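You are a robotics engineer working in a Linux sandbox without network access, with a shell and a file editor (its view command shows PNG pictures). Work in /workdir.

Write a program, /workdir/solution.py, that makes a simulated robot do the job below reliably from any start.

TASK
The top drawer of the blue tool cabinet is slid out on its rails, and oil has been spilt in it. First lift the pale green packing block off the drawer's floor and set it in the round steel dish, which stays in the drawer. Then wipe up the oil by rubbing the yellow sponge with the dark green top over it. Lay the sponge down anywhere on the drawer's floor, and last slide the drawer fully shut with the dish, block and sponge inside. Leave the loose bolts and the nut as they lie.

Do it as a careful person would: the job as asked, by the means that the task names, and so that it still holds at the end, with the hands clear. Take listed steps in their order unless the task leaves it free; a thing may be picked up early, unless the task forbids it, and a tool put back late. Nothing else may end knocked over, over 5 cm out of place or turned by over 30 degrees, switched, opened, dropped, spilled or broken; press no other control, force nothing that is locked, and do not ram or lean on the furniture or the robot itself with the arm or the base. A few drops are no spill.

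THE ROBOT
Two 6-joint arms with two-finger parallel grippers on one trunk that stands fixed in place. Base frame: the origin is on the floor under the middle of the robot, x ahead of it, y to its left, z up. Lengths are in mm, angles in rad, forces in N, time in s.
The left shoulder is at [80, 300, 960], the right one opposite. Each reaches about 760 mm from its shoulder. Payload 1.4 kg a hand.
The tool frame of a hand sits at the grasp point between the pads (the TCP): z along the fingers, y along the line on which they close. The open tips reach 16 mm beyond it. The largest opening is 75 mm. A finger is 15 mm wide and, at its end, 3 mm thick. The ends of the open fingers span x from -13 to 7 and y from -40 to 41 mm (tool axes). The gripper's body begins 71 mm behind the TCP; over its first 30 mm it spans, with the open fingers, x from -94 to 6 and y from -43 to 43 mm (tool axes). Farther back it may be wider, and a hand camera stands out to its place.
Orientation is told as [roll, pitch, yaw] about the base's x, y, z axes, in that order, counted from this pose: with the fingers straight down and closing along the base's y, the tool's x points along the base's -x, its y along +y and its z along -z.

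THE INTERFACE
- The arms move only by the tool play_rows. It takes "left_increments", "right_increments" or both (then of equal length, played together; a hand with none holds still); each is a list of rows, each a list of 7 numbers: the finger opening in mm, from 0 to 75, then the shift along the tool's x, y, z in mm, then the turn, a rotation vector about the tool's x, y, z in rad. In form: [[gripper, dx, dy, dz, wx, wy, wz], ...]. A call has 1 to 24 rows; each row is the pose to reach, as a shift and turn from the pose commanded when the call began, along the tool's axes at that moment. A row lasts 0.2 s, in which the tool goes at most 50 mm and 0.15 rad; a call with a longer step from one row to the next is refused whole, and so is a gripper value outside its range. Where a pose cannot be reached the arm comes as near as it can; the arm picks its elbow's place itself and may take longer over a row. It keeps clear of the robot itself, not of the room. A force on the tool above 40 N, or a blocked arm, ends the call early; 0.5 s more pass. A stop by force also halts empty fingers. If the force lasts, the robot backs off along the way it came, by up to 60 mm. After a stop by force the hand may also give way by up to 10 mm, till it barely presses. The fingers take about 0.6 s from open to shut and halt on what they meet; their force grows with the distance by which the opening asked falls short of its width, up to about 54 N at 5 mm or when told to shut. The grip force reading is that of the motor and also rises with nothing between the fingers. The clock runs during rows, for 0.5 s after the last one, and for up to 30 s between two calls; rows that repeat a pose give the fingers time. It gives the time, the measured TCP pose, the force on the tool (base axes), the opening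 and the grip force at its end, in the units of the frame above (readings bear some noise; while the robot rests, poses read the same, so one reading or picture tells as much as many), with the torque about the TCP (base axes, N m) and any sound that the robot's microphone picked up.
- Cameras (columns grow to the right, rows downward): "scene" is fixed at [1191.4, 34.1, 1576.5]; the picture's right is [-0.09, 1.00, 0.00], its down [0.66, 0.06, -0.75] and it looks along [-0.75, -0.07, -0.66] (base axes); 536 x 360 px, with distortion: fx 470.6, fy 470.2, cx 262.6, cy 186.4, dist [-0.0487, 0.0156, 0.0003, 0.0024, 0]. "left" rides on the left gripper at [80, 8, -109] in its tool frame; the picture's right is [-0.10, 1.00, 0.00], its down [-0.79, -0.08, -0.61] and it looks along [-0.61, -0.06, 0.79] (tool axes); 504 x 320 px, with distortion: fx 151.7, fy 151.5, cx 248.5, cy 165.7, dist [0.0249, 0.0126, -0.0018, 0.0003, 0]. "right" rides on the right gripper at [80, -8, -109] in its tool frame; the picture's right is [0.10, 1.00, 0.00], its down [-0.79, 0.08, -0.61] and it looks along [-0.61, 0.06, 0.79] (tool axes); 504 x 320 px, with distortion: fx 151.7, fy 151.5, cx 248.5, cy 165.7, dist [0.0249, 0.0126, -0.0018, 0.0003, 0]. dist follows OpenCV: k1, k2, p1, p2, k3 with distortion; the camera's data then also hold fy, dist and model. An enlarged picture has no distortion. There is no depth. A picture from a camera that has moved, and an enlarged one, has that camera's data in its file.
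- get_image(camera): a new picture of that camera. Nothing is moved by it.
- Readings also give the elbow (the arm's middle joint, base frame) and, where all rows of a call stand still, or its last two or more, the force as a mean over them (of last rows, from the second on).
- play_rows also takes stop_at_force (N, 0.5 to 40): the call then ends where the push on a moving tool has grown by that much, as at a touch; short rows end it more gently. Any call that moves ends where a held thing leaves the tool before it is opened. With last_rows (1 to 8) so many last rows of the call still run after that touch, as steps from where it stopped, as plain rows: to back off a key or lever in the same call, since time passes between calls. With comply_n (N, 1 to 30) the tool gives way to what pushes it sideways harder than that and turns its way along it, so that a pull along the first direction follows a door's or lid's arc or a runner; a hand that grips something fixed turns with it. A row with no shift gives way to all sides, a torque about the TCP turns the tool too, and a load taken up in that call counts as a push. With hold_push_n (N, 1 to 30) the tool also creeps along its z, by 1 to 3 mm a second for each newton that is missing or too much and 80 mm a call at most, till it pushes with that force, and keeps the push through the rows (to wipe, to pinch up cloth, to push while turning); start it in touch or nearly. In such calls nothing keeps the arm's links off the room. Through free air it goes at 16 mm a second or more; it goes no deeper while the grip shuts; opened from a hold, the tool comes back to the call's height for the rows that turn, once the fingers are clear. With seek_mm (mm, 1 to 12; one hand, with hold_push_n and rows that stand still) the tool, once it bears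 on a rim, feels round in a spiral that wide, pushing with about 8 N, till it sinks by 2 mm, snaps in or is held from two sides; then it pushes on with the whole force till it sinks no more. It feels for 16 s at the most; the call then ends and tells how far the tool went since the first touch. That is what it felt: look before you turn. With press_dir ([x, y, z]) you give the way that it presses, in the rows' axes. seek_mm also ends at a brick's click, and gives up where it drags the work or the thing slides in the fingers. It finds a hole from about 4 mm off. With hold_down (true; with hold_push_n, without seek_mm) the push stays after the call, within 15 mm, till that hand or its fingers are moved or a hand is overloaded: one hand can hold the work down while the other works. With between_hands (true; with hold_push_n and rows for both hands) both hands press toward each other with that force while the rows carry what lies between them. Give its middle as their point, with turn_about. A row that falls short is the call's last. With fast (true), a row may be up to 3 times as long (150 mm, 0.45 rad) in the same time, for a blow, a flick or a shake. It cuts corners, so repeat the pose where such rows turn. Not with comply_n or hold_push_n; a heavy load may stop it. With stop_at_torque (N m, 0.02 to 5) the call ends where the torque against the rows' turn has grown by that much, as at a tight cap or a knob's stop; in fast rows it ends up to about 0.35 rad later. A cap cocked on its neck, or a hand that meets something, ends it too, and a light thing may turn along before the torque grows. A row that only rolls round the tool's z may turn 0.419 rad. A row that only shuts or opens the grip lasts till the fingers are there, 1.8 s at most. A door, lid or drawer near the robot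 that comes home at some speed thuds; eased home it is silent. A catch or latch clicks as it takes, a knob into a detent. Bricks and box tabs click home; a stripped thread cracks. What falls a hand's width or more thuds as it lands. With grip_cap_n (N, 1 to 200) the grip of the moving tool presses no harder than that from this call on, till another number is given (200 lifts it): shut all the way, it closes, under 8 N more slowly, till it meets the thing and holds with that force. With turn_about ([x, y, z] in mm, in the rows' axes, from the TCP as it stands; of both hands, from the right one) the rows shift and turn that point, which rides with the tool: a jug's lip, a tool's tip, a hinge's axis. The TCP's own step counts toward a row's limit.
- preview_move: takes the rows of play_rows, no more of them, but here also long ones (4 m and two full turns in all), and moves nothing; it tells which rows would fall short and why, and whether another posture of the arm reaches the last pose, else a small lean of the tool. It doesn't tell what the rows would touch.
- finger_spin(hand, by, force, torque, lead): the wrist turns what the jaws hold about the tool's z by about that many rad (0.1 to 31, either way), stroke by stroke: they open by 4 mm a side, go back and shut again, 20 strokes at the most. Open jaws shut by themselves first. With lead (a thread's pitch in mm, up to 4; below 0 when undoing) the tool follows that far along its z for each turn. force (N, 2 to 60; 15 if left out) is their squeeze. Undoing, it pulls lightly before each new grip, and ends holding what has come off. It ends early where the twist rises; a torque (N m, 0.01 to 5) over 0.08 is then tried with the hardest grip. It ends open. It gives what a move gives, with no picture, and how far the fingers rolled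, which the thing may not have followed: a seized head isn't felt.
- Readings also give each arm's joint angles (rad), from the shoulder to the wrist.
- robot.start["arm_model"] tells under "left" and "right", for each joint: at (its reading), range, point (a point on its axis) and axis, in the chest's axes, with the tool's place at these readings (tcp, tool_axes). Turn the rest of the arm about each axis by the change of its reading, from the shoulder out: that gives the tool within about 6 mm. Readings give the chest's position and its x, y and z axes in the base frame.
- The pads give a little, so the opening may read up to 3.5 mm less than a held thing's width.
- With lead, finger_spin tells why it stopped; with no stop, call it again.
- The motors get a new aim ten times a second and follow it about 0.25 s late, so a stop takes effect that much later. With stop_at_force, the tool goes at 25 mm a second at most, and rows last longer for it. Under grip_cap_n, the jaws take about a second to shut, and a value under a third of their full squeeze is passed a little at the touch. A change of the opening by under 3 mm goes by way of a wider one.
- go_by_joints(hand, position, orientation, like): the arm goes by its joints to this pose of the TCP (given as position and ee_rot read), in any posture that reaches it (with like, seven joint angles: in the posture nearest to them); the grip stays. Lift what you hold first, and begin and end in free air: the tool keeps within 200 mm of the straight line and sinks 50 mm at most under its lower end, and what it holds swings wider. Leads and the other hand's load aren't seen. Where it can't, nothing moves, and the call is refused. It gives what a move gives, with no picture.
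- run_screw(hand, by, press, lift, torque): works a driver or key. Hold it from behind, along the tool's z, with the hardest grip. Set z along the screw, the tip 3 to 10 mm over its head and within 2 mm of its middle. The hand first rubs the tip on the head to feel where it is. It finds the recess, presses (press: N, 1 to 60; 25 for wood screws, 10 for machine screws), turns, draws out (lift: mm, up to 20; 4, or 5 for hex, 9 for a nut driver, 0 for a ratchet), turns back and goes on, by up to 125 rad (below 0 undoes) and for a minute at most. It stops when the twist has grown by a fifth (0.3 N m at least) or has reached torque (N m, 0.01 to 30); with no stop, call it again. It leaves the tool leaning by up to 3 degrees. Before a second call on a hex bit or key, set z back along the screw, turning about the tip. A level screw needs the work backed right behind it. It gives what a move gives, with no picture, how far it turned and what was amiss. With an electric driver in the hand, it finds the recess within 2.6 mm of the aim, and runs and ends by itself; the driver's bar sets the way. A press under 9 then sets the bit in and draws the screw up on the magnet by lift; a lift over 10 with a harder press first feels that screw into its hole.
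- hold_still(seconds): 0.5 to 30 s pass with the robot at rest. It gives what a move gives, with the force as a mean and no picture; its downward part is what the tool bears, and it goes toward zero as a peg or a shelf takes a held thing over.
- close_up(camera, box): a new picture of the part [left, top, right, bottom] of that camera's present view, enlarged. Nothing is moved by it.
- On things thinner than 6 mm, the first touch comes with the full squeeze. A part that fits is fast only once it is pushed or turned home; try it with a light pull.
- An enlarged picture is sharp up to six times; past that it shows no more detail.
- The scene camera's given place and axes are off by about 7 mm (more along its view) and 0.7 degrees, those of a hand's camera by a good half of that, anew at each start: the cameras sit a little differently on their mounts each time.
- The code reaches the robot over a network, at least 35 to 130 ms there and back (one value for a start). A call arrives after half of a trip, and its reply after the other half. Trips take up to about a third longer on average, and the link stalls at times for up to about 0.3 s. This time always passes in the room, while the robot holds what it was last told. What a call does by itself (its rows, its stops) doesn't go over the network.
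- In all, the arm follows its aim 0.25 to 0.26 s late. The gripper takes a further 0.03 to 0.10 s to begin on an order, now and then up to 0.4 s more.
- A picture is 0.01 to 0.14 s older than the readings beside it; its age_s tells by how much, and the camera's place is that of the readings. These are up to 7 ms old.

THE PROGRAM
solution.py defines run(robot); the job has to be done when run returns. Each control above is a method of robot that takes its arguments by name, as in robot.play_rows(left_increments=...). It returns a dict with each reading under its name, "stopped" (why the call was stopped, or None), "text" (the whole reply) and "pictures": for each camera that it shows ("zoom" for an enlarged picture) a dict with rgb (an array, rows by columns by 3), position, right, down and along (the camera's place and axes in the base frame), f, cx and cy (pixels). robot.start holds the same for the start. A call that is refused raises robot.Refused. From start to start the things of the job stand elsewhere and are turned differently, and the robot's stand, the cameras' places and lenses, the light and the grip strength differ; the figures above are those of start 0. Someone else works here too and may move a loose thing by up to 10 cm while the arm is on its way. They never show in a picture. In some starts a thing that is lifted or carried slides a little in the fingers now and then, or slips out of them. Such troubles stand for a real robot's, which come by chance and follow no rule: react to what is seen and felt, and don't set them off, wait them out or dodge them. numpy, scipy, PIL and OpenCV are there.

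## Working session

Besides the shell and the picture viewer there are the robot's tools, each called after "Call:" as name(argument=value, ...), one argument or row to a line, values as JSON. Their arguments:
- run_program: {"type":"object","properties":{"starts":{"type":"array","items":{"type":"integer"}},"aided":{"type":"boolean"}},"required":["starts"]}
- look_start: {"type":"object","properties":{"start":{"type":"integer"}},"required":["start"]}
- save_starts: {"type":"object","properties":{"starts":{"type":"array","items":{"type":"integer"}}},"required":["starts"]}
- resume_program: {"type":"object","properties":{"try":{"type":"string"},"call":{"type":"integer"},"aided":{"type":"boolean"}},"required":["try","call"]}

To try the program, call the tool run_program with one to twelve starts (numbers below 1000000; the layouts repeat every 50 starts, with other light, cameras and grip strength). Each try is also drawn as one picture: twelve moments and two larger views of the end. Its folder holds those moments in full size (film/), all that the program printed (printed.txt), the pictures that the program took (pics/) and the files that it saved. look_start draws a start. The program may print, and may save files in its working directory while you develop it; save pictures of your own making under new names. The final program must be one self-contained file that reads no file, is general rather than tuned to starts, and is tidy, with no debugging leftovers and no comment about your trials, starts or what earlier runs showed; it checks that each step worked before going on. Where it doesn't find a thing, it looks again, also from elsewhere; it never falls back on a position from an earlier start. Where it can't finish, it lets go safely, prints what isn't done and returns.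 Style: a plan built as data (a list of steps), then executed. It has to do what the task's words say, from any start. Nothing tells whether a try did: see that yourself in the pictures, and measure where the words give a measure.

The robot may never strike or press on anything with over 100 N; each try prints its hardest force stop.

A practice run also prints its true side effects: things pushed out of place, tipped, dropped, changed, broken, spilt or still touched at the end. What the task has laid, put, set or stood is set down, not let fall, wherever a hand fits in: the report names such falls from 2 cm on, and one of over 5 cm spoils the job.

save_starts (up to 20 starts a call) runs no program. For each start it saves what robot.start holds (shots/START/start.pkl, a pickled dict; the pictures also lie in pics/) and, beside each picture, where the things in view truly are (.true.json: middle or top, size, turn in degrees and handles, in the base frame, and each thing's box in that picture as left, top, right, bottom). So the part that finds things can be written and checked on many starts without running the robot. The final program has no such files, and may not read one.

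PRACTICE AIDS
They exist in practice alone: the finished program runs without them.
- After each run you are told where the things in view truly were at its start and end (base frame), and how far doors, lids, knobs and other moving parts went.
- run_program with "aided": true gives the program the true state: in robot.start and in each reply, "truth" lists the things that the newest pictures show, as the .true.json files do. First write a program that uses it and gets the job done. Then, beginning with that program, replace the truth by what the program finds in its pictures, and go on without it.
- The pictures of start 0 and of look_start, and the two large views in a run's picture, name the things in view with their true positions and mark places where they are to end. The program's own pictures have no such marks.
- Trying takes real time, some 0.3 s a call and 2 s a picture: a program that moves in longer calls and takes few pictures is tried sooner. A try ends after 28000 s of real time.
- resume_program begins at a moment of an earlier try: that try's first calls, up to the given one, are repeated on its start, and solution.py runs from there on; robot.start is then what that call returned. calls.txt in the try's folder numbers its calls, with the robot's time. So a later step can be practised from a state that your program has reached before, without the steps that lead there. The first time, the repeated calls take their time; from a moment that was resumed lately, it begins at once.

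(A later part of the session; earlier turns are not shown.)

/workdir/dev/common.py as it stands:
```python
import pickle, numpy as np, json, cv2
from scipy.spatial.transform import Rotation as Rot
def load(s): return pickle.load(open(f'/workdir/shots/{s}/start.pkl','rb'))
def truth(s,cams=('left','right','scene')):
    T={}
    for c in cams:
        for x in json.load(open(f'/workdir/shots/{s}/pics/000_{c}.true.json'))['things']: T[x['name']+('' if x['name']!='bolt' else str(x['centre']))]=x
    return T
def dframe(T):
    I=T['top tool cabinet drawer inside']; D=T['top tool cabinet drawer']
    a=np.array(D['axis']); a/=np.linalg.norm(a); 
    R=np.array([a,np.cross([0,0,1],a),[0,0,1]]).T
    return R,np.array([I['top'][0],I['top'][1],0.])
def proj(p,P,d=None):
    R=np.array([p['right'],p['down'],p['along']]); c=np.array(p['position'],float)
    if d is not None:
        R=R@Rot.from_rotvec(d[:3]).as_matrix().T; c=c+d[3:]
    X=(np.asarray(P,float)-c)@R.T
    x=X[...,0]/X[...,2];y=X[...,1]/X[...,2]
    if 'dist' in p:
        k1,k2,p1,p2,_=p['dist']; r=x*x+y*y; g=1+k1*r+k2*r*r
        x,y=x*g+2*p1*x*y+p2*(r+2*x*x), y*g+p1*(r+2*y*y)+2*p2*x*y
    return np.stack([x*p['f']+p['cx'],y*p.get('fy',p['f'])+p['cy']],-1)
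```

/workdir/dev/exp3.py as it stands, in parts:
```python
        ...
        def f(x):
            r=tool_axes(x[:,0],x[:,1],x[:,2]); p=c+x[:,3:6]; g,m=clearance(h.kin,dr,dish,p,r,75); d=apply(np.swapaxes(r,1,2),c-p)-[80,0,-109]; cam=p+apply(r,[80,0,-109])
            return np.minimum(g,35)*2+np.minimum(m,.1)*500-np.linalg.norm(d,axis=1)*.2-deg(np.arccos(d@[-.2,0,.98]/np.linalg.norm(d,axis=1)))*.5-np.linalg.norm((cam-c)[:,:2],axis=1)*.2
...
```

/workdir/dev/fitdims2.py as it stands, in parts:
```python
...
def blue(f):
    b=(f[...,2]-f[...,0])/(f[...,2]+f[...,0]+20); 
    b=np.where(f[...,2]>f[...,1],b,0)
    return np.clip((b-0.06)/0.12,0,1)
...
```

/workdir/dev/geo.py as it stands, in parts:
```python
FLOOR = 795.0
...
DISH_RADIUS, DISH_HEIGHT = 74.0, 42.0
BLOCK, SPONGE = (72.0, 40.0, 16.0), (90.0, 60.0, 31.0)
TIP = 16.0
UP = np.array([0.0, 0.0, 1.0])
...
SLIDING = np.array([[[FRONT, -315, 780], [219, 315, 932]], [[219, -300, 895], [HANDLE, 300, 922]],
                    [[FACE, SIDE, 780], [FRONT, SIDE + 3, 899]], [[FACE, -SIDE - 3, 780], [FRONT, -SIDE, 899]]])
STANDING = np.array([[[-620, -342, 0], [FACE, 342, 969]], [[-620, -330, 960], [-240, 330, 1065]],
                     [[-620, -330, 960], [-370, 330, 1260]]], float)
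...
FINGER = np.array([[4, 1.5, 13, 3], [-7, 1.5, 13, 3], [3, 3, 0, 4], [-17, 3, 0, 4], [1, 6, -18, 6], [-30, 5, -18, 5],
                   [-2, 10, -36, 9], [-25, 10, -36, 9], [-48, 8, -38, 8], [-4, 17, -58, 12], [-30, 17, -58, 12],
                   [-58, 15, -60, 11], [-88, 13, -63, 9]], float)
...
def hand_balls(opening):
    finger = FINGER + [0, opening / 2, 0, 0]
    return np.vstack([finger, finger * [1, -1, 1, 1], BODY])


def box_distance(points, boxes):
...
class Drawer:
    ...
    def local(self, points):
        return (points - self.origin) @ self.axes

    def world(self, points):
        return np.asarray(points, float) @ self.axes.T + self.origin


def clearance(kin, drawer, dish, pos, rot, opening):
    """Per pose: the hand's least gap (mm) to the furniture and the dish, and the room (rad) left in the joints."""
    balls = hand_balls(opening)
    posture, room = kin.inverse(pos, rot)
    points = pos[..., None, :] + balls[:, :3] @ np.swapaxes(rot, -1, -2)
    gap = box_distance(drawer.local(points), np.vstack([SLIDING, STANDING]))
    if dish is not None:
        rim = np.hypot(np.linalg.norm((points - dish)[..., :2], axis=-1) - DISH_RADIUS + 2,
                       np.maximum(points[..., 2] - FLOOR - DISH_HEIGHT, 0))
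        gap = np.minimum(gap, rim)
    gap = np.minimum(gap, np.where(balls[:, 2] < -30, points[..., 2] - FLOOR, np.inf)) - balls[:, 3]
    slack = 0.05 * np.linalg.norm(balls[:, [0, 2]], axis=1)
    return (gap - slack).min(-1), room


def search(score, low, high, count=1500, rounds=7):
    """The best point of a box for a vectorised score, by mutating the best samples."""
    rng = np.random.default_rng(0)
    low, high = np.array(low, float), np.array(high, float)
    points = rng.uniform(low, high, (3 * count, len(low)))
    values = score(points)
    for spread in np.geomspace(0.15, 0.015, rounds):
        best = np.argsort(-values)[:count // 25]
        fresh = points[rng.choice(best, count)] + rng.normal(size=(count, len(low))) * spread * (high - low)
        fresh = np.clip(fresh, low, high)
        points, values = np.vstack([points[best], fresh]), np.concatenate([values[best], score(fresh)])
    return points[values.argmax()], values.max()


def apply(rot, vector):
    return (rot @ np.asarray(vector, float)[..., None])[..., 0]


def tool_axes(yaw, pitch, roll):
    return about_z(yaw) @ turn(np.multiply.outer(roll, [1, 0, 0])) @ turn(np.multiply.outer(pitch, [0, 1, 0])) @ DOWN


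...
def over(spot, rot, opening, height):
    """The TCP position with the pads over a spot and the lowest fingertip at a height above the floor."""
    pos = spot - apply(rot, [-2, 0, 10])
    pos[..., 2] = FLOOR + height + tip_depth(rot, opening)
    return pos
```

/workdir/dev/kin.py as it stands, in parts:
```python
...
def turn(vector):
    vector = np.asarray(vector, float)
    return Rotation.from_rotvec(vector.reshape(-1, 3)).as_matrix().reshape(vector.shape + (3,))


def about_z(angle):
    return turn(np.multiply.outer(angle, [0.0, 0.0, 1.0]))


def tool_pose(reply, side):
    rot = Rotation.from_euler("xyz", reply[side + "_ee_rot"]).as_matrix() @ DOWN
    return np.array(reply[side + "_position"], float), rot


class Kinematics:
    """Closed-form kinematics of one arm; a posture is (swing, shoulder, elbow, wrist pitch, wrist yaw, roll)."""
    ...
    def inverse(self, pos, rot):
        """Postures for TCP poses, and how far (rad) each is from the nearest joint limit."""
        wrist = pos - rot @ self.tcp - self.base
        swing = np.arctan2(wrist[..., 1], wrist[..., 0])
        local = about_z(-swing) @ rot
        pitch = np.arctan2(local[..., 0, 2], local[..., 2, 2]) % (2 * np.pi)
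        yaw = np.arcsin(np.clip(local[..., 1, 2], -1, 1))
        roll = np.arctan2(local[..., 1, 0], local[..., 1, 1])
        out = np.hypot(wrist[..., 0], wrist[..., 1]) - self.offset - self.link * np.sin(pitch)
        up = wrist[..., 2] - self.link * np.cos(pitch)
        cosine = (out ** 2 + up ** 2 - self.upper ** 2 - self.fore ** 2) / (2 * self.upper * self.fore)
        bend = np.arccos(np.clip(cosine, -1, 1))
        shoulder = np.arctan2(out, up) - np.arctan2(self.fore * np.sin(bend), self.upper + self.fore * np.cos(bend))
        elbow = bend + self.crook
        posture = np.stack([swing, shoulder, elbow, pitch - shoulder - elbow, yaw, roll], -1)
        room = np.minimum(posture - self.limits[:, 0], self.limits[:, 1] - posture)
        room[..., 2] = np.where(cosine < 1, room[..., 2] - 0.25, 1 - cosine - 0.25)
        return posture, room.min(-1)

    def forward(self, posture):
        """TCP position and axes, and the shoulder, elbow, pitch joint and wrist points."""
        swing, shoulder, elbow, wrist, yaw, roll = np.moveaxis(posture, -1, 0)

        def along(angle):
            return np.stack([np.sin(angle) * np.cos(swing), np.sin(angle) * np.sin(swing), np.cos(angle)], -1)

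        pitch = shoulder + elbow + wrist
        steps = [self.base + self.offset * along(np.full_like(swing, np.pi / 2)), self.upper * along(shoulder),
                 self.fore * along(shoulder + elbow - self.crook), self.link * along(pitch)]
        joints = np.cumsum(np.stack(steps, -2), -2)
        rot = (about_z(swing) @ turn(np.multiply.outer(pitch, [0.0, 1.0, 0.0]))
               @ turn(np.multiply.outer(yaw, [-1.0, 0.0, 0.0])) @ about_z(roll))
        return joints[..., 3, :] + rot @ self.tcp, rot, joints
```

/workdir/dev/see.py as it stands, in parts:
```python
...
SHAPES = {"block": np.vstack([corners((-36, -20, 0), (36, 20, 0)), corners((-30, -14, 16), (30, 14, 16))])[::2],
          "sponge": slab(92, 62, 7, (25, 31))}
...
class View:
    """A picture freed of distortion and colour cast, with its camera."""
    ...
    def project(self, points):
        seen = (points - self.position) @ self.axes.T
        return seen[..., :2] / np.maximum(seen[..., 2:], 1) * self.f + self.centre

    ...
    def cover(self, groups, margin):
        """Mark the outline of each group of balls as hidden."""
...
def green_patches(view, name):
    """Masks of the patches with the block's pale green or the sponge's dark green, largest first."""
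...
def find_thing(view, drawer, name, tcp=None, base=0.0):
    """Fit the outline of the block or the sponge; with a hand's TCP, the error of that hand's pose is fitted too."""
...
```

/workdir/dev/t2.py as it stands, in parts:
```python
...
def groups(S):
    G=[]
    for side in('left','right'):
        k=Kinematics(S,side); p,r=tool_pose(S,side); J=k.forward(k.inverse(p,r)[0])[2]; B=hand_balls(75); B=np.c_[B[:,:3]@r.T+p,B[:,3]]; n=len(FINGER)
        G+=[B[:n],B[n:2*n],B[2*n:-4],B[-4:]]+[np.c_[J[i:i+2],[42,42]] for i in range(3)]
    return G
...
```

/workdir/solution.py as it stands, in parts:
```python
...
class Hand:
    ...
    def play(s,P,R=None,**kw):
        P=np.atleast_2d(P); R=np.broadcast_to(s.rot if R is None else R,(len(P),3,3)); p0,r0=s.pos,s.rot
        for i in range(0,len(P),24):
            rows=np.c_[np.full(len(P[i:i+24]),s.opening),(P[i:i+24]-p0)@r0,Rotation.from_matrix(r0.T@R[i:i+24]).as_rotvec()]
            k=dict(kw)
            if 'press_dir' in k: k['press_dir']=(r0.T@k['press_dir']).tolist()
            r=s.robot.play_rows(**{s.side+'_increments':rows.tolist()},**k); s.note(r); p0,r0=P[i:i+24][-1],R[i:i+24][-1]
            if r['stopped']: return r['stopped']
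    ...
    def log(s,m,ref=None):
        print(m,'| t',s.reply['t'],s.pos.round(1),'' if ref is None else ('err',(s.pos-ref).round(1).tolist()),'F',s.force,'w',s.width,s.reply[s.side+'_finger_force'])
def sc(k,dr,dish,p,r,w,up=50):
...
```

```bash
cd /workdir/dev; cat > t4.py <<'E'
from common import *
import time,sys
exec(open('kin.py').read()+open('geo.py').read()+open('see.py').read())
o=pickle.load(open('../runs/007_start15/out.pkl','rb')); ims=[]
def hg(p,r,w):
    B=hand_balls(w); B=np.c_[B[:,:3]@r.T+p,B[:,3]]; n=len(FINGER); return [B[:n],B[n:2*n],B[2*n:-4]]
for i,e in enumerate(o):
    if e['cam']=='scene' or not e['tag'].startswith(('block','sponge')): continue
    R,oo=dframe(e['T']); d=Drawer(oo[0],oo[1],np.arctan2(R[1,0],R[0,0])); n='block' if e['tag'][0]=='b' else 'sponge'; t=e['T']['packing block' if n=='block' else n]
    p,r,w=e['pose']
    for key in('pic','zoom'):
        v=View(e[key]); v.cover(hg(p,r,w),2); f=find_thing(v,d,n,p)
        print(i,e['tag'],key,v.rgb.shape,'rel',((t['centre']-p)@r).round(),None if f is None else ((f.centre-t['centre'])[:2].round(1),round((np.degrees(f.yaw)-t.get('yaw',0)+90)%180-90,1),np.degrees(f.lean).round(1),round(f.rise,1),round(f.match,2),round(f.shown,2)))
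        im=v.rgb[:,:,::-1].copy(); im[cv2.Canny(v.covered*255,50,100)>0]=(255,0,0)
        if f is not None:
            P=(SHAPES[n]@about_z(f.yaw).T+f.centre-f.rise*UP-p)@turn(f.lean)+p
            cv2.polylines(im,[cv2.convexHull(v.project(P).astype(np.int32))],True,(0,0,255))
        im=cv2.resize(im,(480,int(480*im.shape[0]/im.shape[1])))[:320]; ims.append(cv2.copyMakeBorder(im,0,320-im.shape[0],0,0,0))
while len(ims)%4: ims.append(ims[0]*0)
cv2.imwrite('v.png',np.vstack([np.hstack(ims[i:i+4]) for i in range(0,len(ims),4)]))
E
python3 t4.py
```

```text
1 block50 pic (320, 504, 3) rel [-59. -45.  86.] (array([-6.5, -0.2]), np.float64(-0.8), array([2.2, 2.1, 0. ]), np.float64(-4.5), np.float64(0.95), np.float64(0.31))
1 block50 zoom (319, 504, 3) rel [-59. -45.  86.] None
2 block22 pic (320, 504, 3) rel [-65. -50.  55.] None
2 block22 zoom (319, 504, 3) rel [-65. -50.  55.] None
3 blockheld0 pic (320, 504, 3) rel [-68. -52.  39.] (array([-0.6, -8.5]), np.float64(-1.5), array([-0.6,  1.6,  0. ]), np.float64(0.9), np.float64(0.94), np.float64(0.6))
3 blockheld0 zoom (319, 504, 3) rel [-68. -52.  39.] (array([ 1.6, -8.3]), np.float64(-0.6), array([0.2, 0.5, 0. ]), np.float64(2.2), np.float64(0.92), np.float64(0.58))
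4 blockheld pic (320, 504, 3) rel [-52. -43. 109.] (array([-6.2,  2.3]), np.float64(-0.4), array([2.3, 1.8, 0. ]), np.float64(-5.4), np.float64(0.94), np.float64(0.91))
4 blockheld zoom (319, 504, 3) rel [-52. -43. 109.] None
9 sponge55 pic (320, 504, 3) rel [29. -4. 59.] (array([ 2. , -0.9]), np.float64(-36.9), array([ 0.6, -0.1,  0. ]), np.float64(-3.8), np.float64(0.98), np.float64(1.0))
9 sponge55 zoom (319, 504, 3) rel [29. -4. 59.] (array([ 1.4, -0. ]), np.float64(-36.8), array([0.8, 0.1, 0. ]), np.float64(-3.9), np.float64(0.99), np.float64(1.0))
10 sponge35 pic (320, 504, 3) rel [18. -3. 43.] (array([2. , 0.1]), np.float64(-36.9), array([1., 0., 0.]), np.float64(-2.5), np.float64(0.98), np.float64(1.0))
10 sponge35 zoom (319, 504, 3) rel [18. -3. 43.] (array([1.4, 0.8]), np.float64(-36.8), array([1. , 0.1, 0. ]), np.float64(-2.8), np.float64(0.99), np.float64(1.0))
11 sponge0 pic (320, 504, 3) rel [ 0.  0. 14.] (array([ 2.9, -1.1]), np.float64(-37.7), array([-0.1, -1.7,  0. ]), np.float64(-0.5), np.float64(0.98), np.float64(0.98))
11 sponge0 zoom (319, 504, 3) rel [ 0.  0. 14.] (array([1.1, 0.5]), np.float64(-36.4), array([-1.3, -2.1,  0. ]), np.float64(-0.6), np.float64(0.91), np.float64(0.98))
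12 sponge held pic (320, 504, 3) rel [ 1. -2. 15.] (array([ 3.9, -1.2]), np.float64(-37.4), array([-1. , -1.7,  0. ]), np.float64(1.0), np.float64(0.86), np.float64(0.56))
12 sponge held zoom (319, 504, 3) rel [ 1. -2. 15.] (array([ 1.3, -2.1]), np.float64(-41.4), array([-2.6, -0.8,  0. ]), np.float64(1.4), np.float64(0.85), np.float64(0.64))
```

View /workdir/dev/v.png

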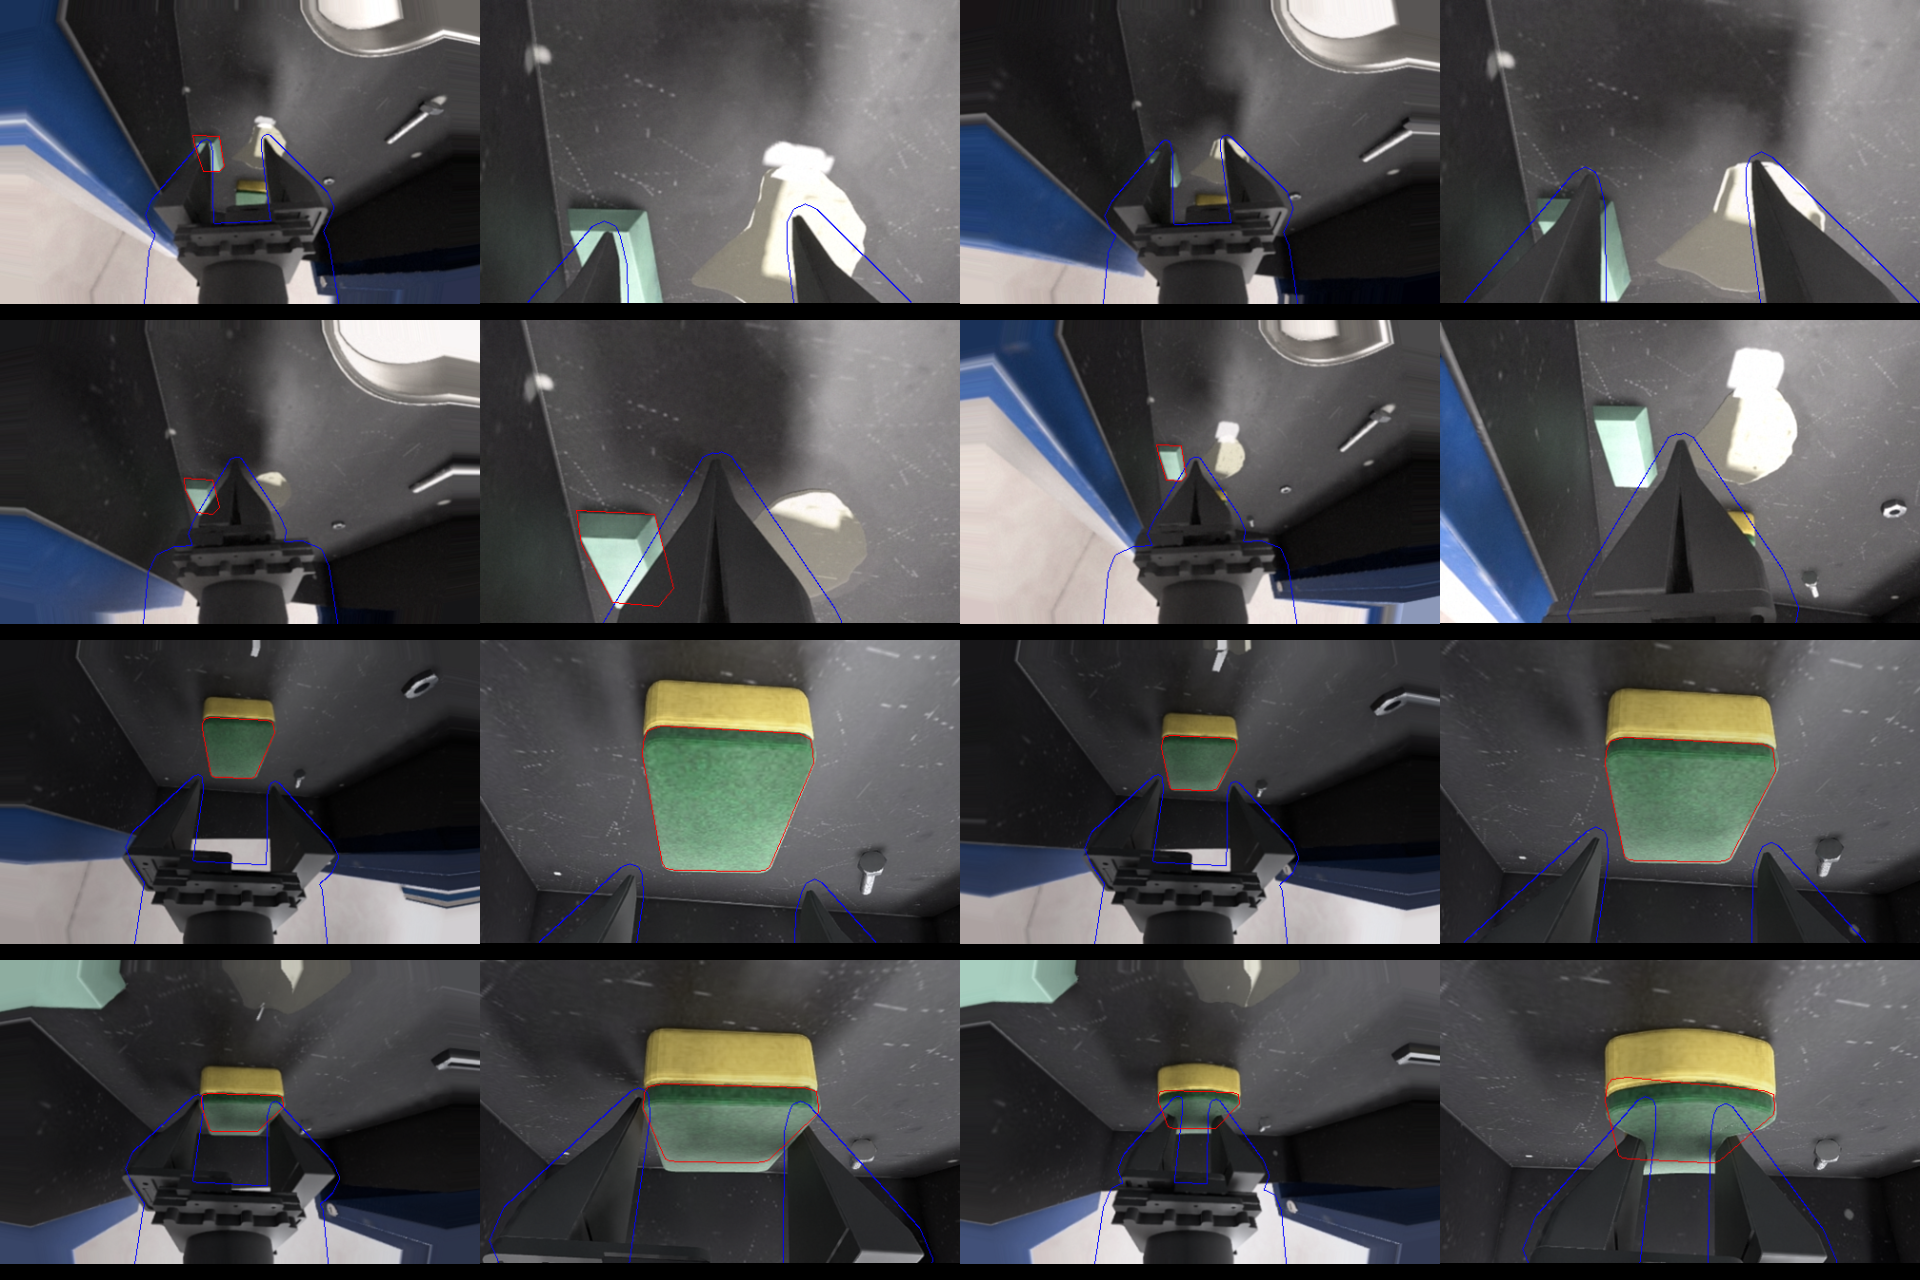

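```bash
cd /workdir/dev; cat > t5.py <<'E'
from common import *
exec(open('kin.py').read()+open('geo.py').read()+open('see.py').read())
o=pickle.load(open('../runs/007_start15/out.pkl','rb')); e=o[4]; v=View(e['zoom'])
for x,y in((190,115),(190,150),(195,92),(218,155),(100,30),(350,30),(330,120),(280,150)): print(x,y,v.rgb[y,x],v.green[y,x].round(3),v.blue[y,x].round(3))
print([p.sum() for p in green_patches(v,'block')])
im=cv2.resize(v.rgb[70:190,140:260,::-1],None,fx=4,fy=4,interpolation=cv2.INTER_CUBIC)
m=np.zeros(v.light.shape,np.uint8)
for p in green_patches(v,'block'): m[p]=255
cv2.imwrite('v.png',np.hstack([im,cv2.cvtColor(cv2.resize(m[70:190,140:260],None,fx=4,fy=4),cv2.COLOR_GRAY2BGR)]))
print(e['T']['packing block'])
E
python3 t5.py
```

```text
190 115 [230 255 244] 0.122 -0.052
190 150 [240 255 252] 0.082 -0.022
195 92 [ 87 108  97] 0.209 -0.102
218 155 [186 220 204] 0.184 -0.081
100 30 [49 47 47] -0.003 -0.002
350 30 [172 170 171] 0.005 -0.003
330 120 [252 253 251] 0.023 -0.017
280 150 [145 139 128] -0.018 -0.086
[np.int64(3461), np.int64(2082)]
{'name': 'packing block', 'centre': [472.0, -138.0, 803.0], 'size': [72.0, 40.0, 16.0], 'yaw': 145.0, 'tilt': 0, 'foot_top_z': [795.0, 811.0]}
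```

View /workdir/dev/v.png

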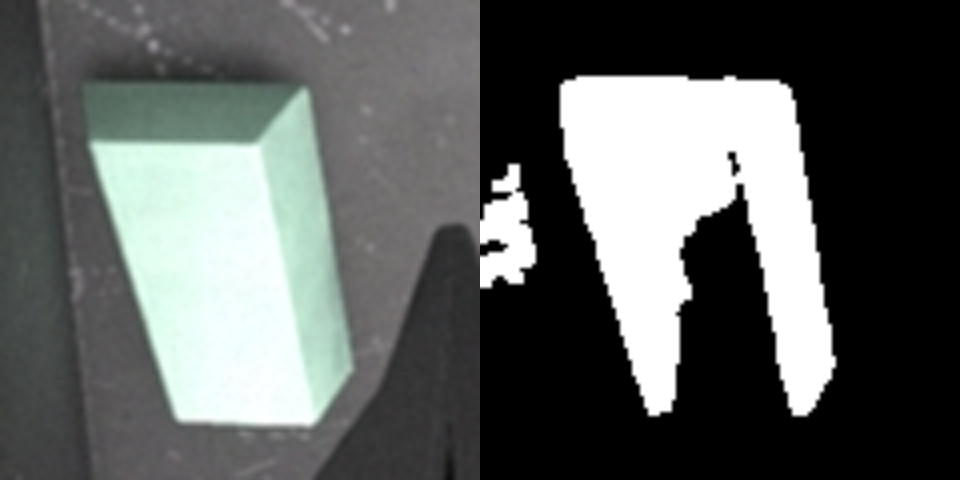

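```bash
cd /workdir/dev; python3 - <<'E'
s=open('kin.py').read()
a=s.index("    def forward(")
s=s[:a]+'''    def joints(self, posture):
        """The shoulder, elbow, pitch joint and wrist points."""
        swing, shoulder, elbow, wrist = np.moveaxis(posture[..., :4], -1, 0)
        angles = np.stack([np.full_like(swing, np.pi / 2), shoulder, shoulder + elbow - self.crook, shoulder + elbow + wrist], -1)
        lengths = [self.offset, self.upper, self.fore, self.link]
        out, up = np.cumsum(lengths * np.sin(angles), -1), np.cumsum(lengths * np.cos(angles), -1)
        return self.base + np.stack([out * np.cos(swing)[..., None], out * np.sin(swing)[..., None], up], -1)

    def forward(self, posture):
        rot = (about_z(posture[..., 0]) @ turn(np.multiply.outer(posture[..., 1:4].sum(-1), [0.0, 1.0, 0.0]))
               @ turn(np.multiply.outer(posture[..., 4], [-1.0, 0.0, 0.0])) @ about_z(posture[..., 5]))
        return self.joints(posture)[..., 3, :] + rot @ self.tcp, rot
'''
s=s.replace("room = np.minimum(posture - self.limits[:, 0], self.limits[:, 1] - posture)","room = np.minimum(posture - self.limits[:, 0], self.limits[:, 1] - posture) - 0.04")
s=s.replace("room[..., 2] - 0.25, 1 - cosine - 0.25)","room[..., 2] - 0.21, 1 - cosine - 0.25)")
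open('kin.py','w').write(s)
s=open('geo.py').read()
a=s.index("def clearance("); b=s.index("def search(")
s=s[:a]+s[b:]
open('geo.py','w').write(s)
s=open('t2.py').read().replace("k.forward(k.inverse(p,r)[0])[2]","k.joints(k.inverse(p,r)[0])")
open('t2.py','w').write(s)
E
cat > arm.py <<'E'


class Setback(Exception):
    """A step went wrong; it may be tried afresh."""


class Hand:
    """One arm. Its poses are told in the scene camera's frame, from which its readings differ by `shift`."""

    def __init__(self, robot, side):
        self.robot, self.side, self.kin = robot, side, Kinematics(robot.start, side)
        self.opening, self.load = OPEN, np.zeros((0, 4))
        self.shift, self.mount = np.zeros(3), np.zeros(3)
        self.note(robot.start)

    def note(self, reply):
        pos, self.rot = tool_pose(reply, self.side)
        self.pos, self.force = pos - self.shift, np.array(reply[self.side + "_force"])
        self.width, self.squeeze = reply[self.side + "_width"], reply[self.side + "_finger_force"]
        self.text = reply.get("text", "")

    def register(self, change):
        self.shift, self.pos, self.kin.base = self.shift + change, self.pos - change, self.kin.base - change

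    def clearance(self, site, pos, rot, opening=None):
        """Per pose: the least gap (mm) to the furniture and the dish, and the room (rad) left in the joints."""
        balls = np.vstack([hand_balls(self.opening if opening is None else opening), self.load])
        posture, room = self.kin.inverse(pos, rot)
        _, elbow, pitch, wrist = np.moveaxis(self.kin.joints(posture), -2, 0)
        arm = np.stack([wrist, pitch, 0.7 * pitch + 0.3 * elbow], -2)
        points = np.concatenate([pos[..., None, :] + balls[:, :3] @ np.swapaxes(rot, -1, -2), arm], -2)
        gap = box_distance(site.drawer.local(points), np.vstack([SLIDING, STANDING]))
        if site.dish is not None:
            gap = np.minimum(gap, np.hypot(np.linalg.norm((points - site.dish)[..., :2], axis=-1) - DISH_RADIUS + 2,
                                           np.maximum(points[..., 2] - FLOOR - DISH_HEIGHT, 0)))
        gap = np.minimum(gap, np.where(np.r_[balls[:, 2] < -30, [True] * 3], points[..., 2] - FLOOR, np.inf))
        sizes = np.r_[balls[:, 3] + 0.05 * np.linalg.norm(balls[:, [0, 2]], axis=1), [ARM_RADIUS] * 3]
        return (gap - sizes).min(-1), room

    def play(self, positions, rotations=None, push=None, **options):
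        """Pass through these poses, pressing down with `push` newtons if given."""
        positions = np.atleast_2d(positions)
        rotations = np.broadcast_to(self.rot if rotations is None else rotations, (len(positions), 3, 3))
        pos, rot = self.pos, self.rot
        for first in range(0, len(positions), 24):
            places, axes = positions[first:first + 24], rotations[first:first + 24]
            rows = np.c_[np.full(len(places), self.opening), (places - pos) @ rot, Rotation.from_matrix(rot.T @ axes).as_rotvec()]
            if push:
                options.update(hold_push_n=push, press_dir=(-UP @ rot).tolist())
            reply = self.robot.play_rows(**{self.side + "_increments": rows.tolist()}, **options)
            self.note(reply)
            if reply["stopped"]:
                raise Setback(f"the {self.side} arm stopped: {reply['stopped']}")
            pos, rot = places[-1], axes[-1]

    def line(self, pos, rot=None, step=15.0, **options):
        spin = Rotation.from_matrix((self.rot if rot is None else rot) @ self.rot.T).as_rotvec()
        count = int(max(np.linalg.norm(pos - self.pos) / step, np.linalg.norm(spin) * 180 / step)) + 1
        share = np.arange(1, count + 1)[:, None] / count
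        self.play(self.pos + share * (pos - self.pos), turn(share * spin) @ self.rot, **options)

    def settle(self, pos, rot):
        """Go to a pose and work off what friction and sag leave of the way."""
        for _ in range(5):
            self.line(pos, rot)
            if np.linalg.norm((pos - self.pos) * [1, 1, 0.4]) < 1.5:
                break

    def grip(self, opening, rows=3):
        self.opening = opening
        self.play([self.pos] * rows)

    def route(self, site, goal, margin=25.0):
        """Go to a posture by the joints, with the shoulder raised wherever the way would pass too near."""
        here = self.kin.inverse(self.pos, self.rot)[0]
        share, lifts = np.linspace(0, 1, 31), np.arange(0, 0.7, 0.02)
        direct, raised = here + share[:, None] * (goal - here), np.array([0, -1, 0, 0, 0, 0])
        gap = self.clearance(site, *self.kin.forward(direct[:, None] + lifts[:, None] * raised))[0]
        need = np.minimum(margin, np.minimum(gap[0, 0] + 300 * share, gap[-1, 0] + 300 * share[::-1]) - 2)
        lift = np.where(gap < need[:, None], lifts + lifts[1], 0).max(1)
        lift = np.minimum(np.maximum.accumulate(lift), np.maximum.accumulate(lift[::-1])[::-1])
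        path = np.vstack([here, direct + lift[:, None] * raised, goal])
        pos, rot = self.kin.forward(path)
        turned = Rotation.from_matrix(rot[1:] @ np.swapaxes(rot[:-1], 1, 2)).magnitude()
        rows = np.r_[0, np.cumsum(np.maximum(np.linalg.norm(np.diff(pos, axis=0), axis=1) / 28, turned / 0.1))]
        at = np.linspace(0, rows[-1], int(rows[-1]) + 3)[1:]
        self.play(*self.kin.forward(np.stack([np.interp(at, rows, joint) for joint in path.T], 1)))
E
sed -i 's/^TIP = 16.0/TIP, OPEN, ARM_RADIUS = 16.0, 75.0, 48.0/' geo.py
cat > exp4.py <<'E'

import pickle, types
rad=np.radians;deg=np.degrees
def run(robot):
    T={t['name']:t for t in robot.start['truth']}; out=[]
    I=T['top tool cabinet drawer inside']; a=T['top tool cabinet drawer']['axis']; dr=Drawer(I['top'][0],I['top'][1],np.arctan2(a[1],a[0]))
    site=types.SimpleNamespace(drawer=dr,dish=np.array(T['steel parts dish']['centre']))
    H={s:Hand(robot,s) for s in('left','right')}
    def see(tag,cam,h=None):
        r=robot.get_image(camera=cam); T.update({t['name']:t for t in r['truth']}); out.append(dict(tag=tag,cam=cam,pic=r['pictures'][cam],zoom=None,T=dict(T),pose=h and (h.pos,h.rot,h.width))); pickle.dump(out,open('out.pkl','wb'))
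    def sponge():
        sp=T['sponge'];C=np.array(sp['corners']);e=max([C[1]-C[0],C[2]-C[1]],key=lambda x:np.linalg.norm(x[:2])); return np.array(sp['centre']),np.arctan2(e[1],e[0])
    def sc(h,p,r,w,up=40):
        g,m=h.clearance(site,p,r,w); m=np.minimum(m,h.kin.inverse(p+[0,0,up],r)[1]); return np.minimum(g,15)+np.minimum(m,0)*300
    for h in H.values(): h.line(h.pos+[0,0,40]); h.route(site,np.array([.3 if h.side=='left' else -.3,-.45,2.0,1.1,0,0]))
    W=36
    for rep in range(2):
        c,yaw=sponge(); goal=dr.world([80,130,0]); d=(goal-c)*[1,1,0]; d*=min(1,60/np.linalg.norm(d)); res=[]
        for h in H.values():
          for tw in(-.7,.7):
            def f(x):
                r=tool_axes(x[:,0],x[:,1],0*x[:,0]); r2=about_z(tw)@r
                return np.minimum(sc(h,over(c,r,W,22),r,W),sc(h,over(c+d,r2,W,22),r2,W))-(deg(x[:,1])/25)**2
            x,v=search(f,[-np.pi,-1.05],[np.pi,1.05],400); res.append((v,h,x,tw))
        v,h,x,tw=max(res,key=lambda x:x[0]); r=tool_axes(x[0],x[1],0.); p=over(c,r,W,22); h.opening=W
        print(h.side,round(v,1),deg(x).round(),'sponge',dr.local(c).round(),round(deg(yaw)),'move',d.round(),round(deg(tw)))
        h.route(site,h.kin.inverse(p+[0,0,40],r)[0]); see('hover',h.side,h); c2,_=sponge(); p=p+(c2-c)*[1,1,0]; c=c2; h.settle(p+[0,0,22],r)
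        h.play([h.pos]*10,push=4+2*rep); see('pressed',h.side,h); print(' pressed z',(h.pos-p).round(1),h.force,(sponge()[0]-c).round(),T['sponge'].get('top_z'))
        t=np.arange(1,21)[:,None]/20; c0=c*[1,1,0]+[0,0,h.pos[2]]; M=turn(t*[0,0,tw]); h.play(c0+t*d+apply(M,h.pos-c0),M@h.rot,push=4+2*rep)
        see('dragged',h.side,h); c1,y1=sponge(); print(' moved',(c1-c).round(),round((deg(y1-yaw)+90)%180-90),h.force,(h.pos-p).round(1))
        h.line(h.pos+[0,0,45]); see('up',h.side,h); c1,y1=sponge(); print(' after',(c1-c).round(),round((deg(y1-yaw)+90)%180-90))
E
cat kin.py geo.py arm.py exp4.py > ../solution.py
```

```text
(no output)
```

Call:
run_program(
  starts=[1,9,18,4],
  aided=true,
)

```text
start 1: the program ran to its end; ended at 41 s after 27 calls; force stops 0; side effects: cabinet drawer4 is still touched; sponge is still touched; sponge was laid on the spill, not wiped over it; picture: runs/009_start1/film.png
truly, at the start (base frame, mm): packing block middle [444.0, 24.0, 803.0], turned 109.0 degrees; steel parts dish middle [377.0, 185.0, 816.0], turned -98.0 degrees; sponge middle [606.0, -186.0, 811.0]; top tool cabinet drawer inside top [577.0, 68.0, 795.0], turned -45.0 degrees; top tool cabinet drawer middle [506.0, -3.0, 838.0], slid to 375.0 (shut 0.0, open 375.0); bolt middle [568.0, 185.0, 803.0], turned -41.0 degrees; nut middle [656.0, 78.0, 799.0], turned -25.0 degrees; index card middle [658.0, 375.0, 961.0], turned -45.0 degrees; second tool cabinet drawer middle [771.0, 262.0, 687.0], slid to 0.0 (shut 0.0, open 375.0); plastic cup middle [806.0, 240.0, 1010.0], turned -45.0 degrees
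truly, at the end (base frame, mm): packing block middle [460.0, 40.0, 803.0], turned 109.0 degrees; steel parts dish middle [393.0, 201.0, 816.0], turned -98.0 degrees; sponge middle [623.0, -166.0, 811.0]; top tool cabinet drawer inside top [593.0, 84.0, 795.0], turned -45.0 degrees; top tool cabinet drawer middle [522.0, 13.0, 838.0], slid to 352.4 (shut 0.0, open 375.0); bolt middle [789.0, -25.0, 803.0], turned -16.0 degrees; nut middle [672.0, 94.0, 799.0], turned -25.0 degrees; bolt middle [584.0, 201.0, 803.0], turned -41.0 degrees; index card middle [658.0, 375.0, 961.0], turned -45.0 degrees; second tool cabinet drawer middle [771.0, 262.0, 687.0], slid to 0.0 (shut 0.0, open 375.0); plastic cup middle [806.0, 240.0, 1010.0], turned -45.0 degrees
truly, parts that move: top tool cabinet drawer slides from 0 (shut) to 375 (open) mm: 375 at the start, 352.3 to 375 on the way, 352.4 at the end; second tool cabinet drawer slides from 0 (shut) to 375 (open) mm: 0 at the start, 0 to 0 on the way, 0 at the end
right -13.9 [-60. -58.] sponge [159. 200. 811.] -102 move [ 4. 60. -0.] 40
 pressed z [1.7 0.1 8.1] [2.8 3.1 2.5] [1. 0. 0.] 828.0
 moved [11. 13.  0.] 0 [ 2.4 -0.3  6.9] [20.8 36.   8. ]
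 after [ 9. 12.  0.] 2
right -11.6 [-56. -57.] sponge [144. 198. 811.] -101 move [-2. 60. -0.] 40
 pressed z [ 2.2 -3.2  5. ] [3.8 5.7 5.3] [ 1. -1.  0.] 830.0
 moved [8. 9. 0.] -1 [-3.1 -2.5  9.1] [21.7 41.3  6.9]
 after [ 7. 10.  0.] -1

start 9: the program crashed; ended at 20 s after 12 calls; force stops 0; side effects: cabinet drawer4 is still touched; sponge was laid on the spill, not wiped over it; picture: runs/009_start9/film.png
truly, at the start (base frame, mm): packing block middle [440.0, 1.0, 803.0], turned 167.0 degrees; steel parts dish middle [338.0, 133.0, 816.0], turned 165.0 degrees; sponge middle [601.0, -192.0, 811.0]; top tool cabinet drawer inside top [577.0, 68.0, 795.0], turned -45.0 degrees; top tool cabinet drawer middle [506.0, -3.0, 838.0], slid to 375.0 (shut 0.0, open 375.0); bolt middle [568.0, 185.0, 803.0], turned -41.0 degrees; nut middle [656.0, 78.0, 799.0], turned -25.0 degrees; index card middle [658.0, 375.0, 961.0], turned -45.0 degrees; second tool cabinet drawer middle [771.0, 262.0, 687.0], slid to 0.0 (shut 0.0, open 375.0); plastic cup middle [806.0, 240.0, 1010.0], turned -45.0 degrees
truly, at the end (base frame, mm): packing block middle [440.0, 1.0, 803.0], turned 167.0 degrees; steel parts dish middle [338.0, 133.0, 816.0], turned 165.0 degrees; sponge middle [601.0, -192.0, 811.0]; top tool cabinet drawer inside top [577.0, 68.0, 795.0], turned -45.0 degrees; top tool cabinet drawer middle [506.0, -3.0, 838.0], slid to 375.0 (shut 0.0, open 375.0); bolt middle [773.0, -41.0, 803.0], turned -16.0 degrees; nut middle [656.0, 78.0, 799.0], turned -25.0 degrees; bolt middle [568.0, 185.0, 803.0], turned -41.0 degrees; index card middle [658.0, 375.0, 961.0], turned -45.0 degrees
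truly, parts that move: top tool cabinet drawer slides from 0 (shut) to 375 (open) mm: 375 at the start, 375 to 375 on the way, 375 at the end; second tool cabinet drawer slides from 0 (shut) to 375 (open) mm: 0 at the start, 0 to 0 on the way, 0 at the end
right -16.1 [ 24. -27.] sponge [167. 201. 811.] 151 move [ 6. 60. -0.] -40
Traceback (most recent call last):
  File "solution.py", line 272, in run
    h.play([h.pos]*10,push=4+2*rep); see('pressed',h.side,h); print(' pressed z',(h.pos-p).round(1),h.force,(sponge()[0]-c).round(),T['sponge'].get('top_z'))
    ~~~~~~^^^^^^^^^^^^^^^^^^^^^^^^^
  File "solution.py", line 210, in play
    raise Setback(f"the {self.side} arm stopped: {reply['stopped']}")
<run_path>.Setback: the right arm stopped: stopped in row 10 (right hand): the arm was blocked (hand on something outside); the commanded pose is now the measured one

start 18: the program crashed; ended at 16 s after 9 calls; force stops 0; side effects: cabinet drawer4 is still touched; sponge was laid on the spill, not wiped over it; picture: runs/009_start18/film.png
truly, at the start (base frame, mm): packing block middle [414.0, 16.0, 803.0], turned -136.0 degrees; steel parts dish middle [366.0, 158.0, 816.0], turned -144.0 degrees; sponge middle [668.0, -203.0, 812.0]; top tool cabinet drawer inside top [577.0, 68.0, 795.0], turned -45.0 degrees; top tool cabinet drawer middle [506.0, -3.0, 838.0], slid to 375.0 (shut 0.0, open 375.0); bolt middle [568.0, 185.0, 803.0], turned -41.0 degrees; nut middle [656.0, 78.0, 799.0], turned -25.0 degrees; index card middle [658.0, 375.0, 961.0], turned -45.0 degrees; second tool cabinet drawer middle [771.0, 262.0, 687.0], slid to 0.0 (shut 0.0, open 375.0); plastic cup middle [806.0, 240.0, 1010.0], turned -45.0 degrees
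truly, at the end (base frame, mm): packing block middle [425.0, 26.0, 803.0], turned -136.0 degrees; steel parts dish middle [377.0, 169.0, 816.0], turned -144.0 degrees; sponge middle [679.0, -193.0, 812.0]; top tool cabinet drawer inside top [588.0, 79.0, 795.0], turned -45.0 degrees; top tool cabinet drawer middle [517.0, 8.0, 838.0], slid to 359.9 (shut 0.0, open 375.0); bolt middle [783.0, -30.0, 803.0], turned -16.0 degrees; nut middle [667.0, 88.0, 799.0], turned -25.0 degrees; index card middle [658.0, 375.0, 961.0], turned -45.0 degrees; bolt middle [578.0, 196.0, 803.0], turned -41.0 degrees
truly, parts that move: top tool cabinet drawer slides from 0 (shut) to 375 (open) mm: 375 at the start, 359.9 to 375 on the way, 359.9 at the end; second tool cabinet drawer slides from 0 (shut) to 375 (open) mm: 0 at the start, 0 to 0 on the way, 0 at the end
right -18.3 [  6. -36.] sponge [127. 256. 812.] -73 move [-25.  55.  -0.] 40
Traceback (most recent call last):
  File "solution.py", line 271, in run
    h.route(site,h.kin.inverse(p+[0,0,40],r)[0]); see('hover',h.side,h); c2,_=sponge(); p=p+(c2-c)*[1,1,0]; c=c2; h.settle(p+[0,0,22],r)
                                                                                                                  ~~~~~~~~^^^^^^^^^^^^^^
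  File "solution.py", line 222, in settle
    self.line(pos, rot)
    ~~~~~~~~~^^^^^^^^^^
  File "solution.py", line 217, in line
    self.play(self.pos + share * (pos - self.pos), turn(share * spin) @ self.rot, **options)
    ~~~~~~~~~^^^^^^^^^^^^^^^^^^^^^^^^^^^^^^^^^^^^^^^^^^^^^^^^^^^^^^^^^^^^^^^^^^^^^^^^^^^^^^^
  File "solution.py", line 210, in play
    raise Setback(f"the {self.side} arm stopped: {reply['stopped']}")
<run_path>.Setback: the right arm stopped: stopped in row 3 (right hand): the arm was blocked (hand on something outside); the commanded pose is now the measured one

start 4: the program crashed; ended at 17 s after 10 calls; force stops 0; side effects: sponge was laid on the spill, not wiped over it; picture: runs/009_start4/film.png
truly, at the start (base frame, mm): packing block middle [501.0, -64.0, 803.0], turned 92.0 degrees; steel parts dish middle [412.0, 79.0, 816.0], turned -145.0 degrees; sponge middle [680.0, -136.0, 811.0]; top tool cabinet drawer inside top [648.0, -3.0, 795.0], turned -45.0 degrees; top tool cabinet drawer middle [577.0, -74.0, 838.0], slid to 375.0 (shut 0.0, open 375.0); bolt middle [638.0, 115.0, 803.0], turned -41.0 degrees; index card middle [728.0, 304.0, 961.0], turned -45.0 degrees; rubber stamp middle [778.0, 467.0, 997.0], turned -45.0 degrees; nut middle [727.0, 7.0, 799.0], turned -25.0 degrees
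truly, at the end (base frame, mm): packing block middle [501.0, -64.0, 803.0], turned 92.0 degrees; steel parts dish middle [412.0, 79.0, 816.0], turned -145.0 degrees; sponge middle [680.0, -136.0, 811.0]; top tool cabinet drawer inside top [648.0, -3.0, 795.0], turned -45.0 degrees; top tool cabinet drawer middle [577.0, -74.0, 838.0], slid to 375.0 (shut 0.0, open 375.0); nut middle [727.0, 7.0, 799.0], turned -25.0 degrees; bolt middle [843.0, -112.0, 803.0], turned -16.0 degrees; bolt middle [638.0, 115.0, 803.0], turned -41.0 degrees; plastic cup middle [877.0, 170.0, 1010.0], turned -45.0 degrees; second tool cabinet drawer middle [842.0, 191.0, 687.0], slid to 0.0 (shut 0.0, open 375.0); index card middle [728.0, 304.0, 961.0], turned -45.0 degrees
truly, parts that move: top tool cabinet drawer slides from 0 (shut) to 375 (open) mm: 375 at the start, 375 to 375 on the way, 375 at the end; second tool cabinet drawer slides from 0 (shut) to 375 (open) mm: 0 at the start, 0 to 0 on the way, 0 at the end
right -17.9 [  1. -60.] sponge [ 71. 117. 811.] -55 move [  3. -15.  -0.] -40
Traceback (most recent call last):
  File "solution.py", line 271, in run
    h.route(site,h.kin.inverse(p+[0,0,40],r)[0]); see('hover',h.side,h); c2,_=sponge(); p=p+(c2-c)*[1,1,0]; c=c2; h.settle(p+[0,0,22],r)
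                                                                                                                  ~~~~~~~~^^^^^^^^^^^^^^
  File "solution.py", line 222, in settle
    self.line(pos, rot)
    ~~~~~~~~~^^^^^^^^^^
  File "solution.py", line 217, in line
    self.play(self.pos + share * (pos - self.pos), turn(share * spin) @ self.rot, **options)
    ~~~~~~~~~^^^^^^^^^^^^^^^^^^^^^^^^^^^^^^^^^^^^^^^^^^^^^^^^^^^^^^^^^^^^^^^^^^^^^^^^^^^^^^^
  File "solution.py", line 210, in play
    raise Setback(f"the {self.side} arm stopped: {reply['stopped']}")
<run_path>.Setback: the right arm stopped: stopped in row 1 (right hand): the arm was blocked (hand on something outside); the commanded pose is now the measured one
```

```bash
cd /workdir/runs; ls 009_start4/film | tail -2; python3 - <<'E'
import cv2,glob,numpy as np
ims=[cv2.imread(sorted(glob.glob(f'009_start{s}/film/*.png'))[-1]) for s in (4,1,9,18)]
print(ims[0].shape)
ims=[cv2.resize(i,(800,int(800*i.shape[0]/i.shape[1]))) for i in ims]
cv2.imwrite('../dev/v.png',np.vstack([np.hstack(ims[:2]),np.hstack(ims[2:])]))
E
tail -4 009_start4/calls.txt | cut -c1-400
```

```text
10_17s.png
11_17s.png
(400, 640, 3)
7 13.8 s play_rows
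8 14.8 s play_rows
9 15.6 s play_rows
10 17.0 s play_rows
```

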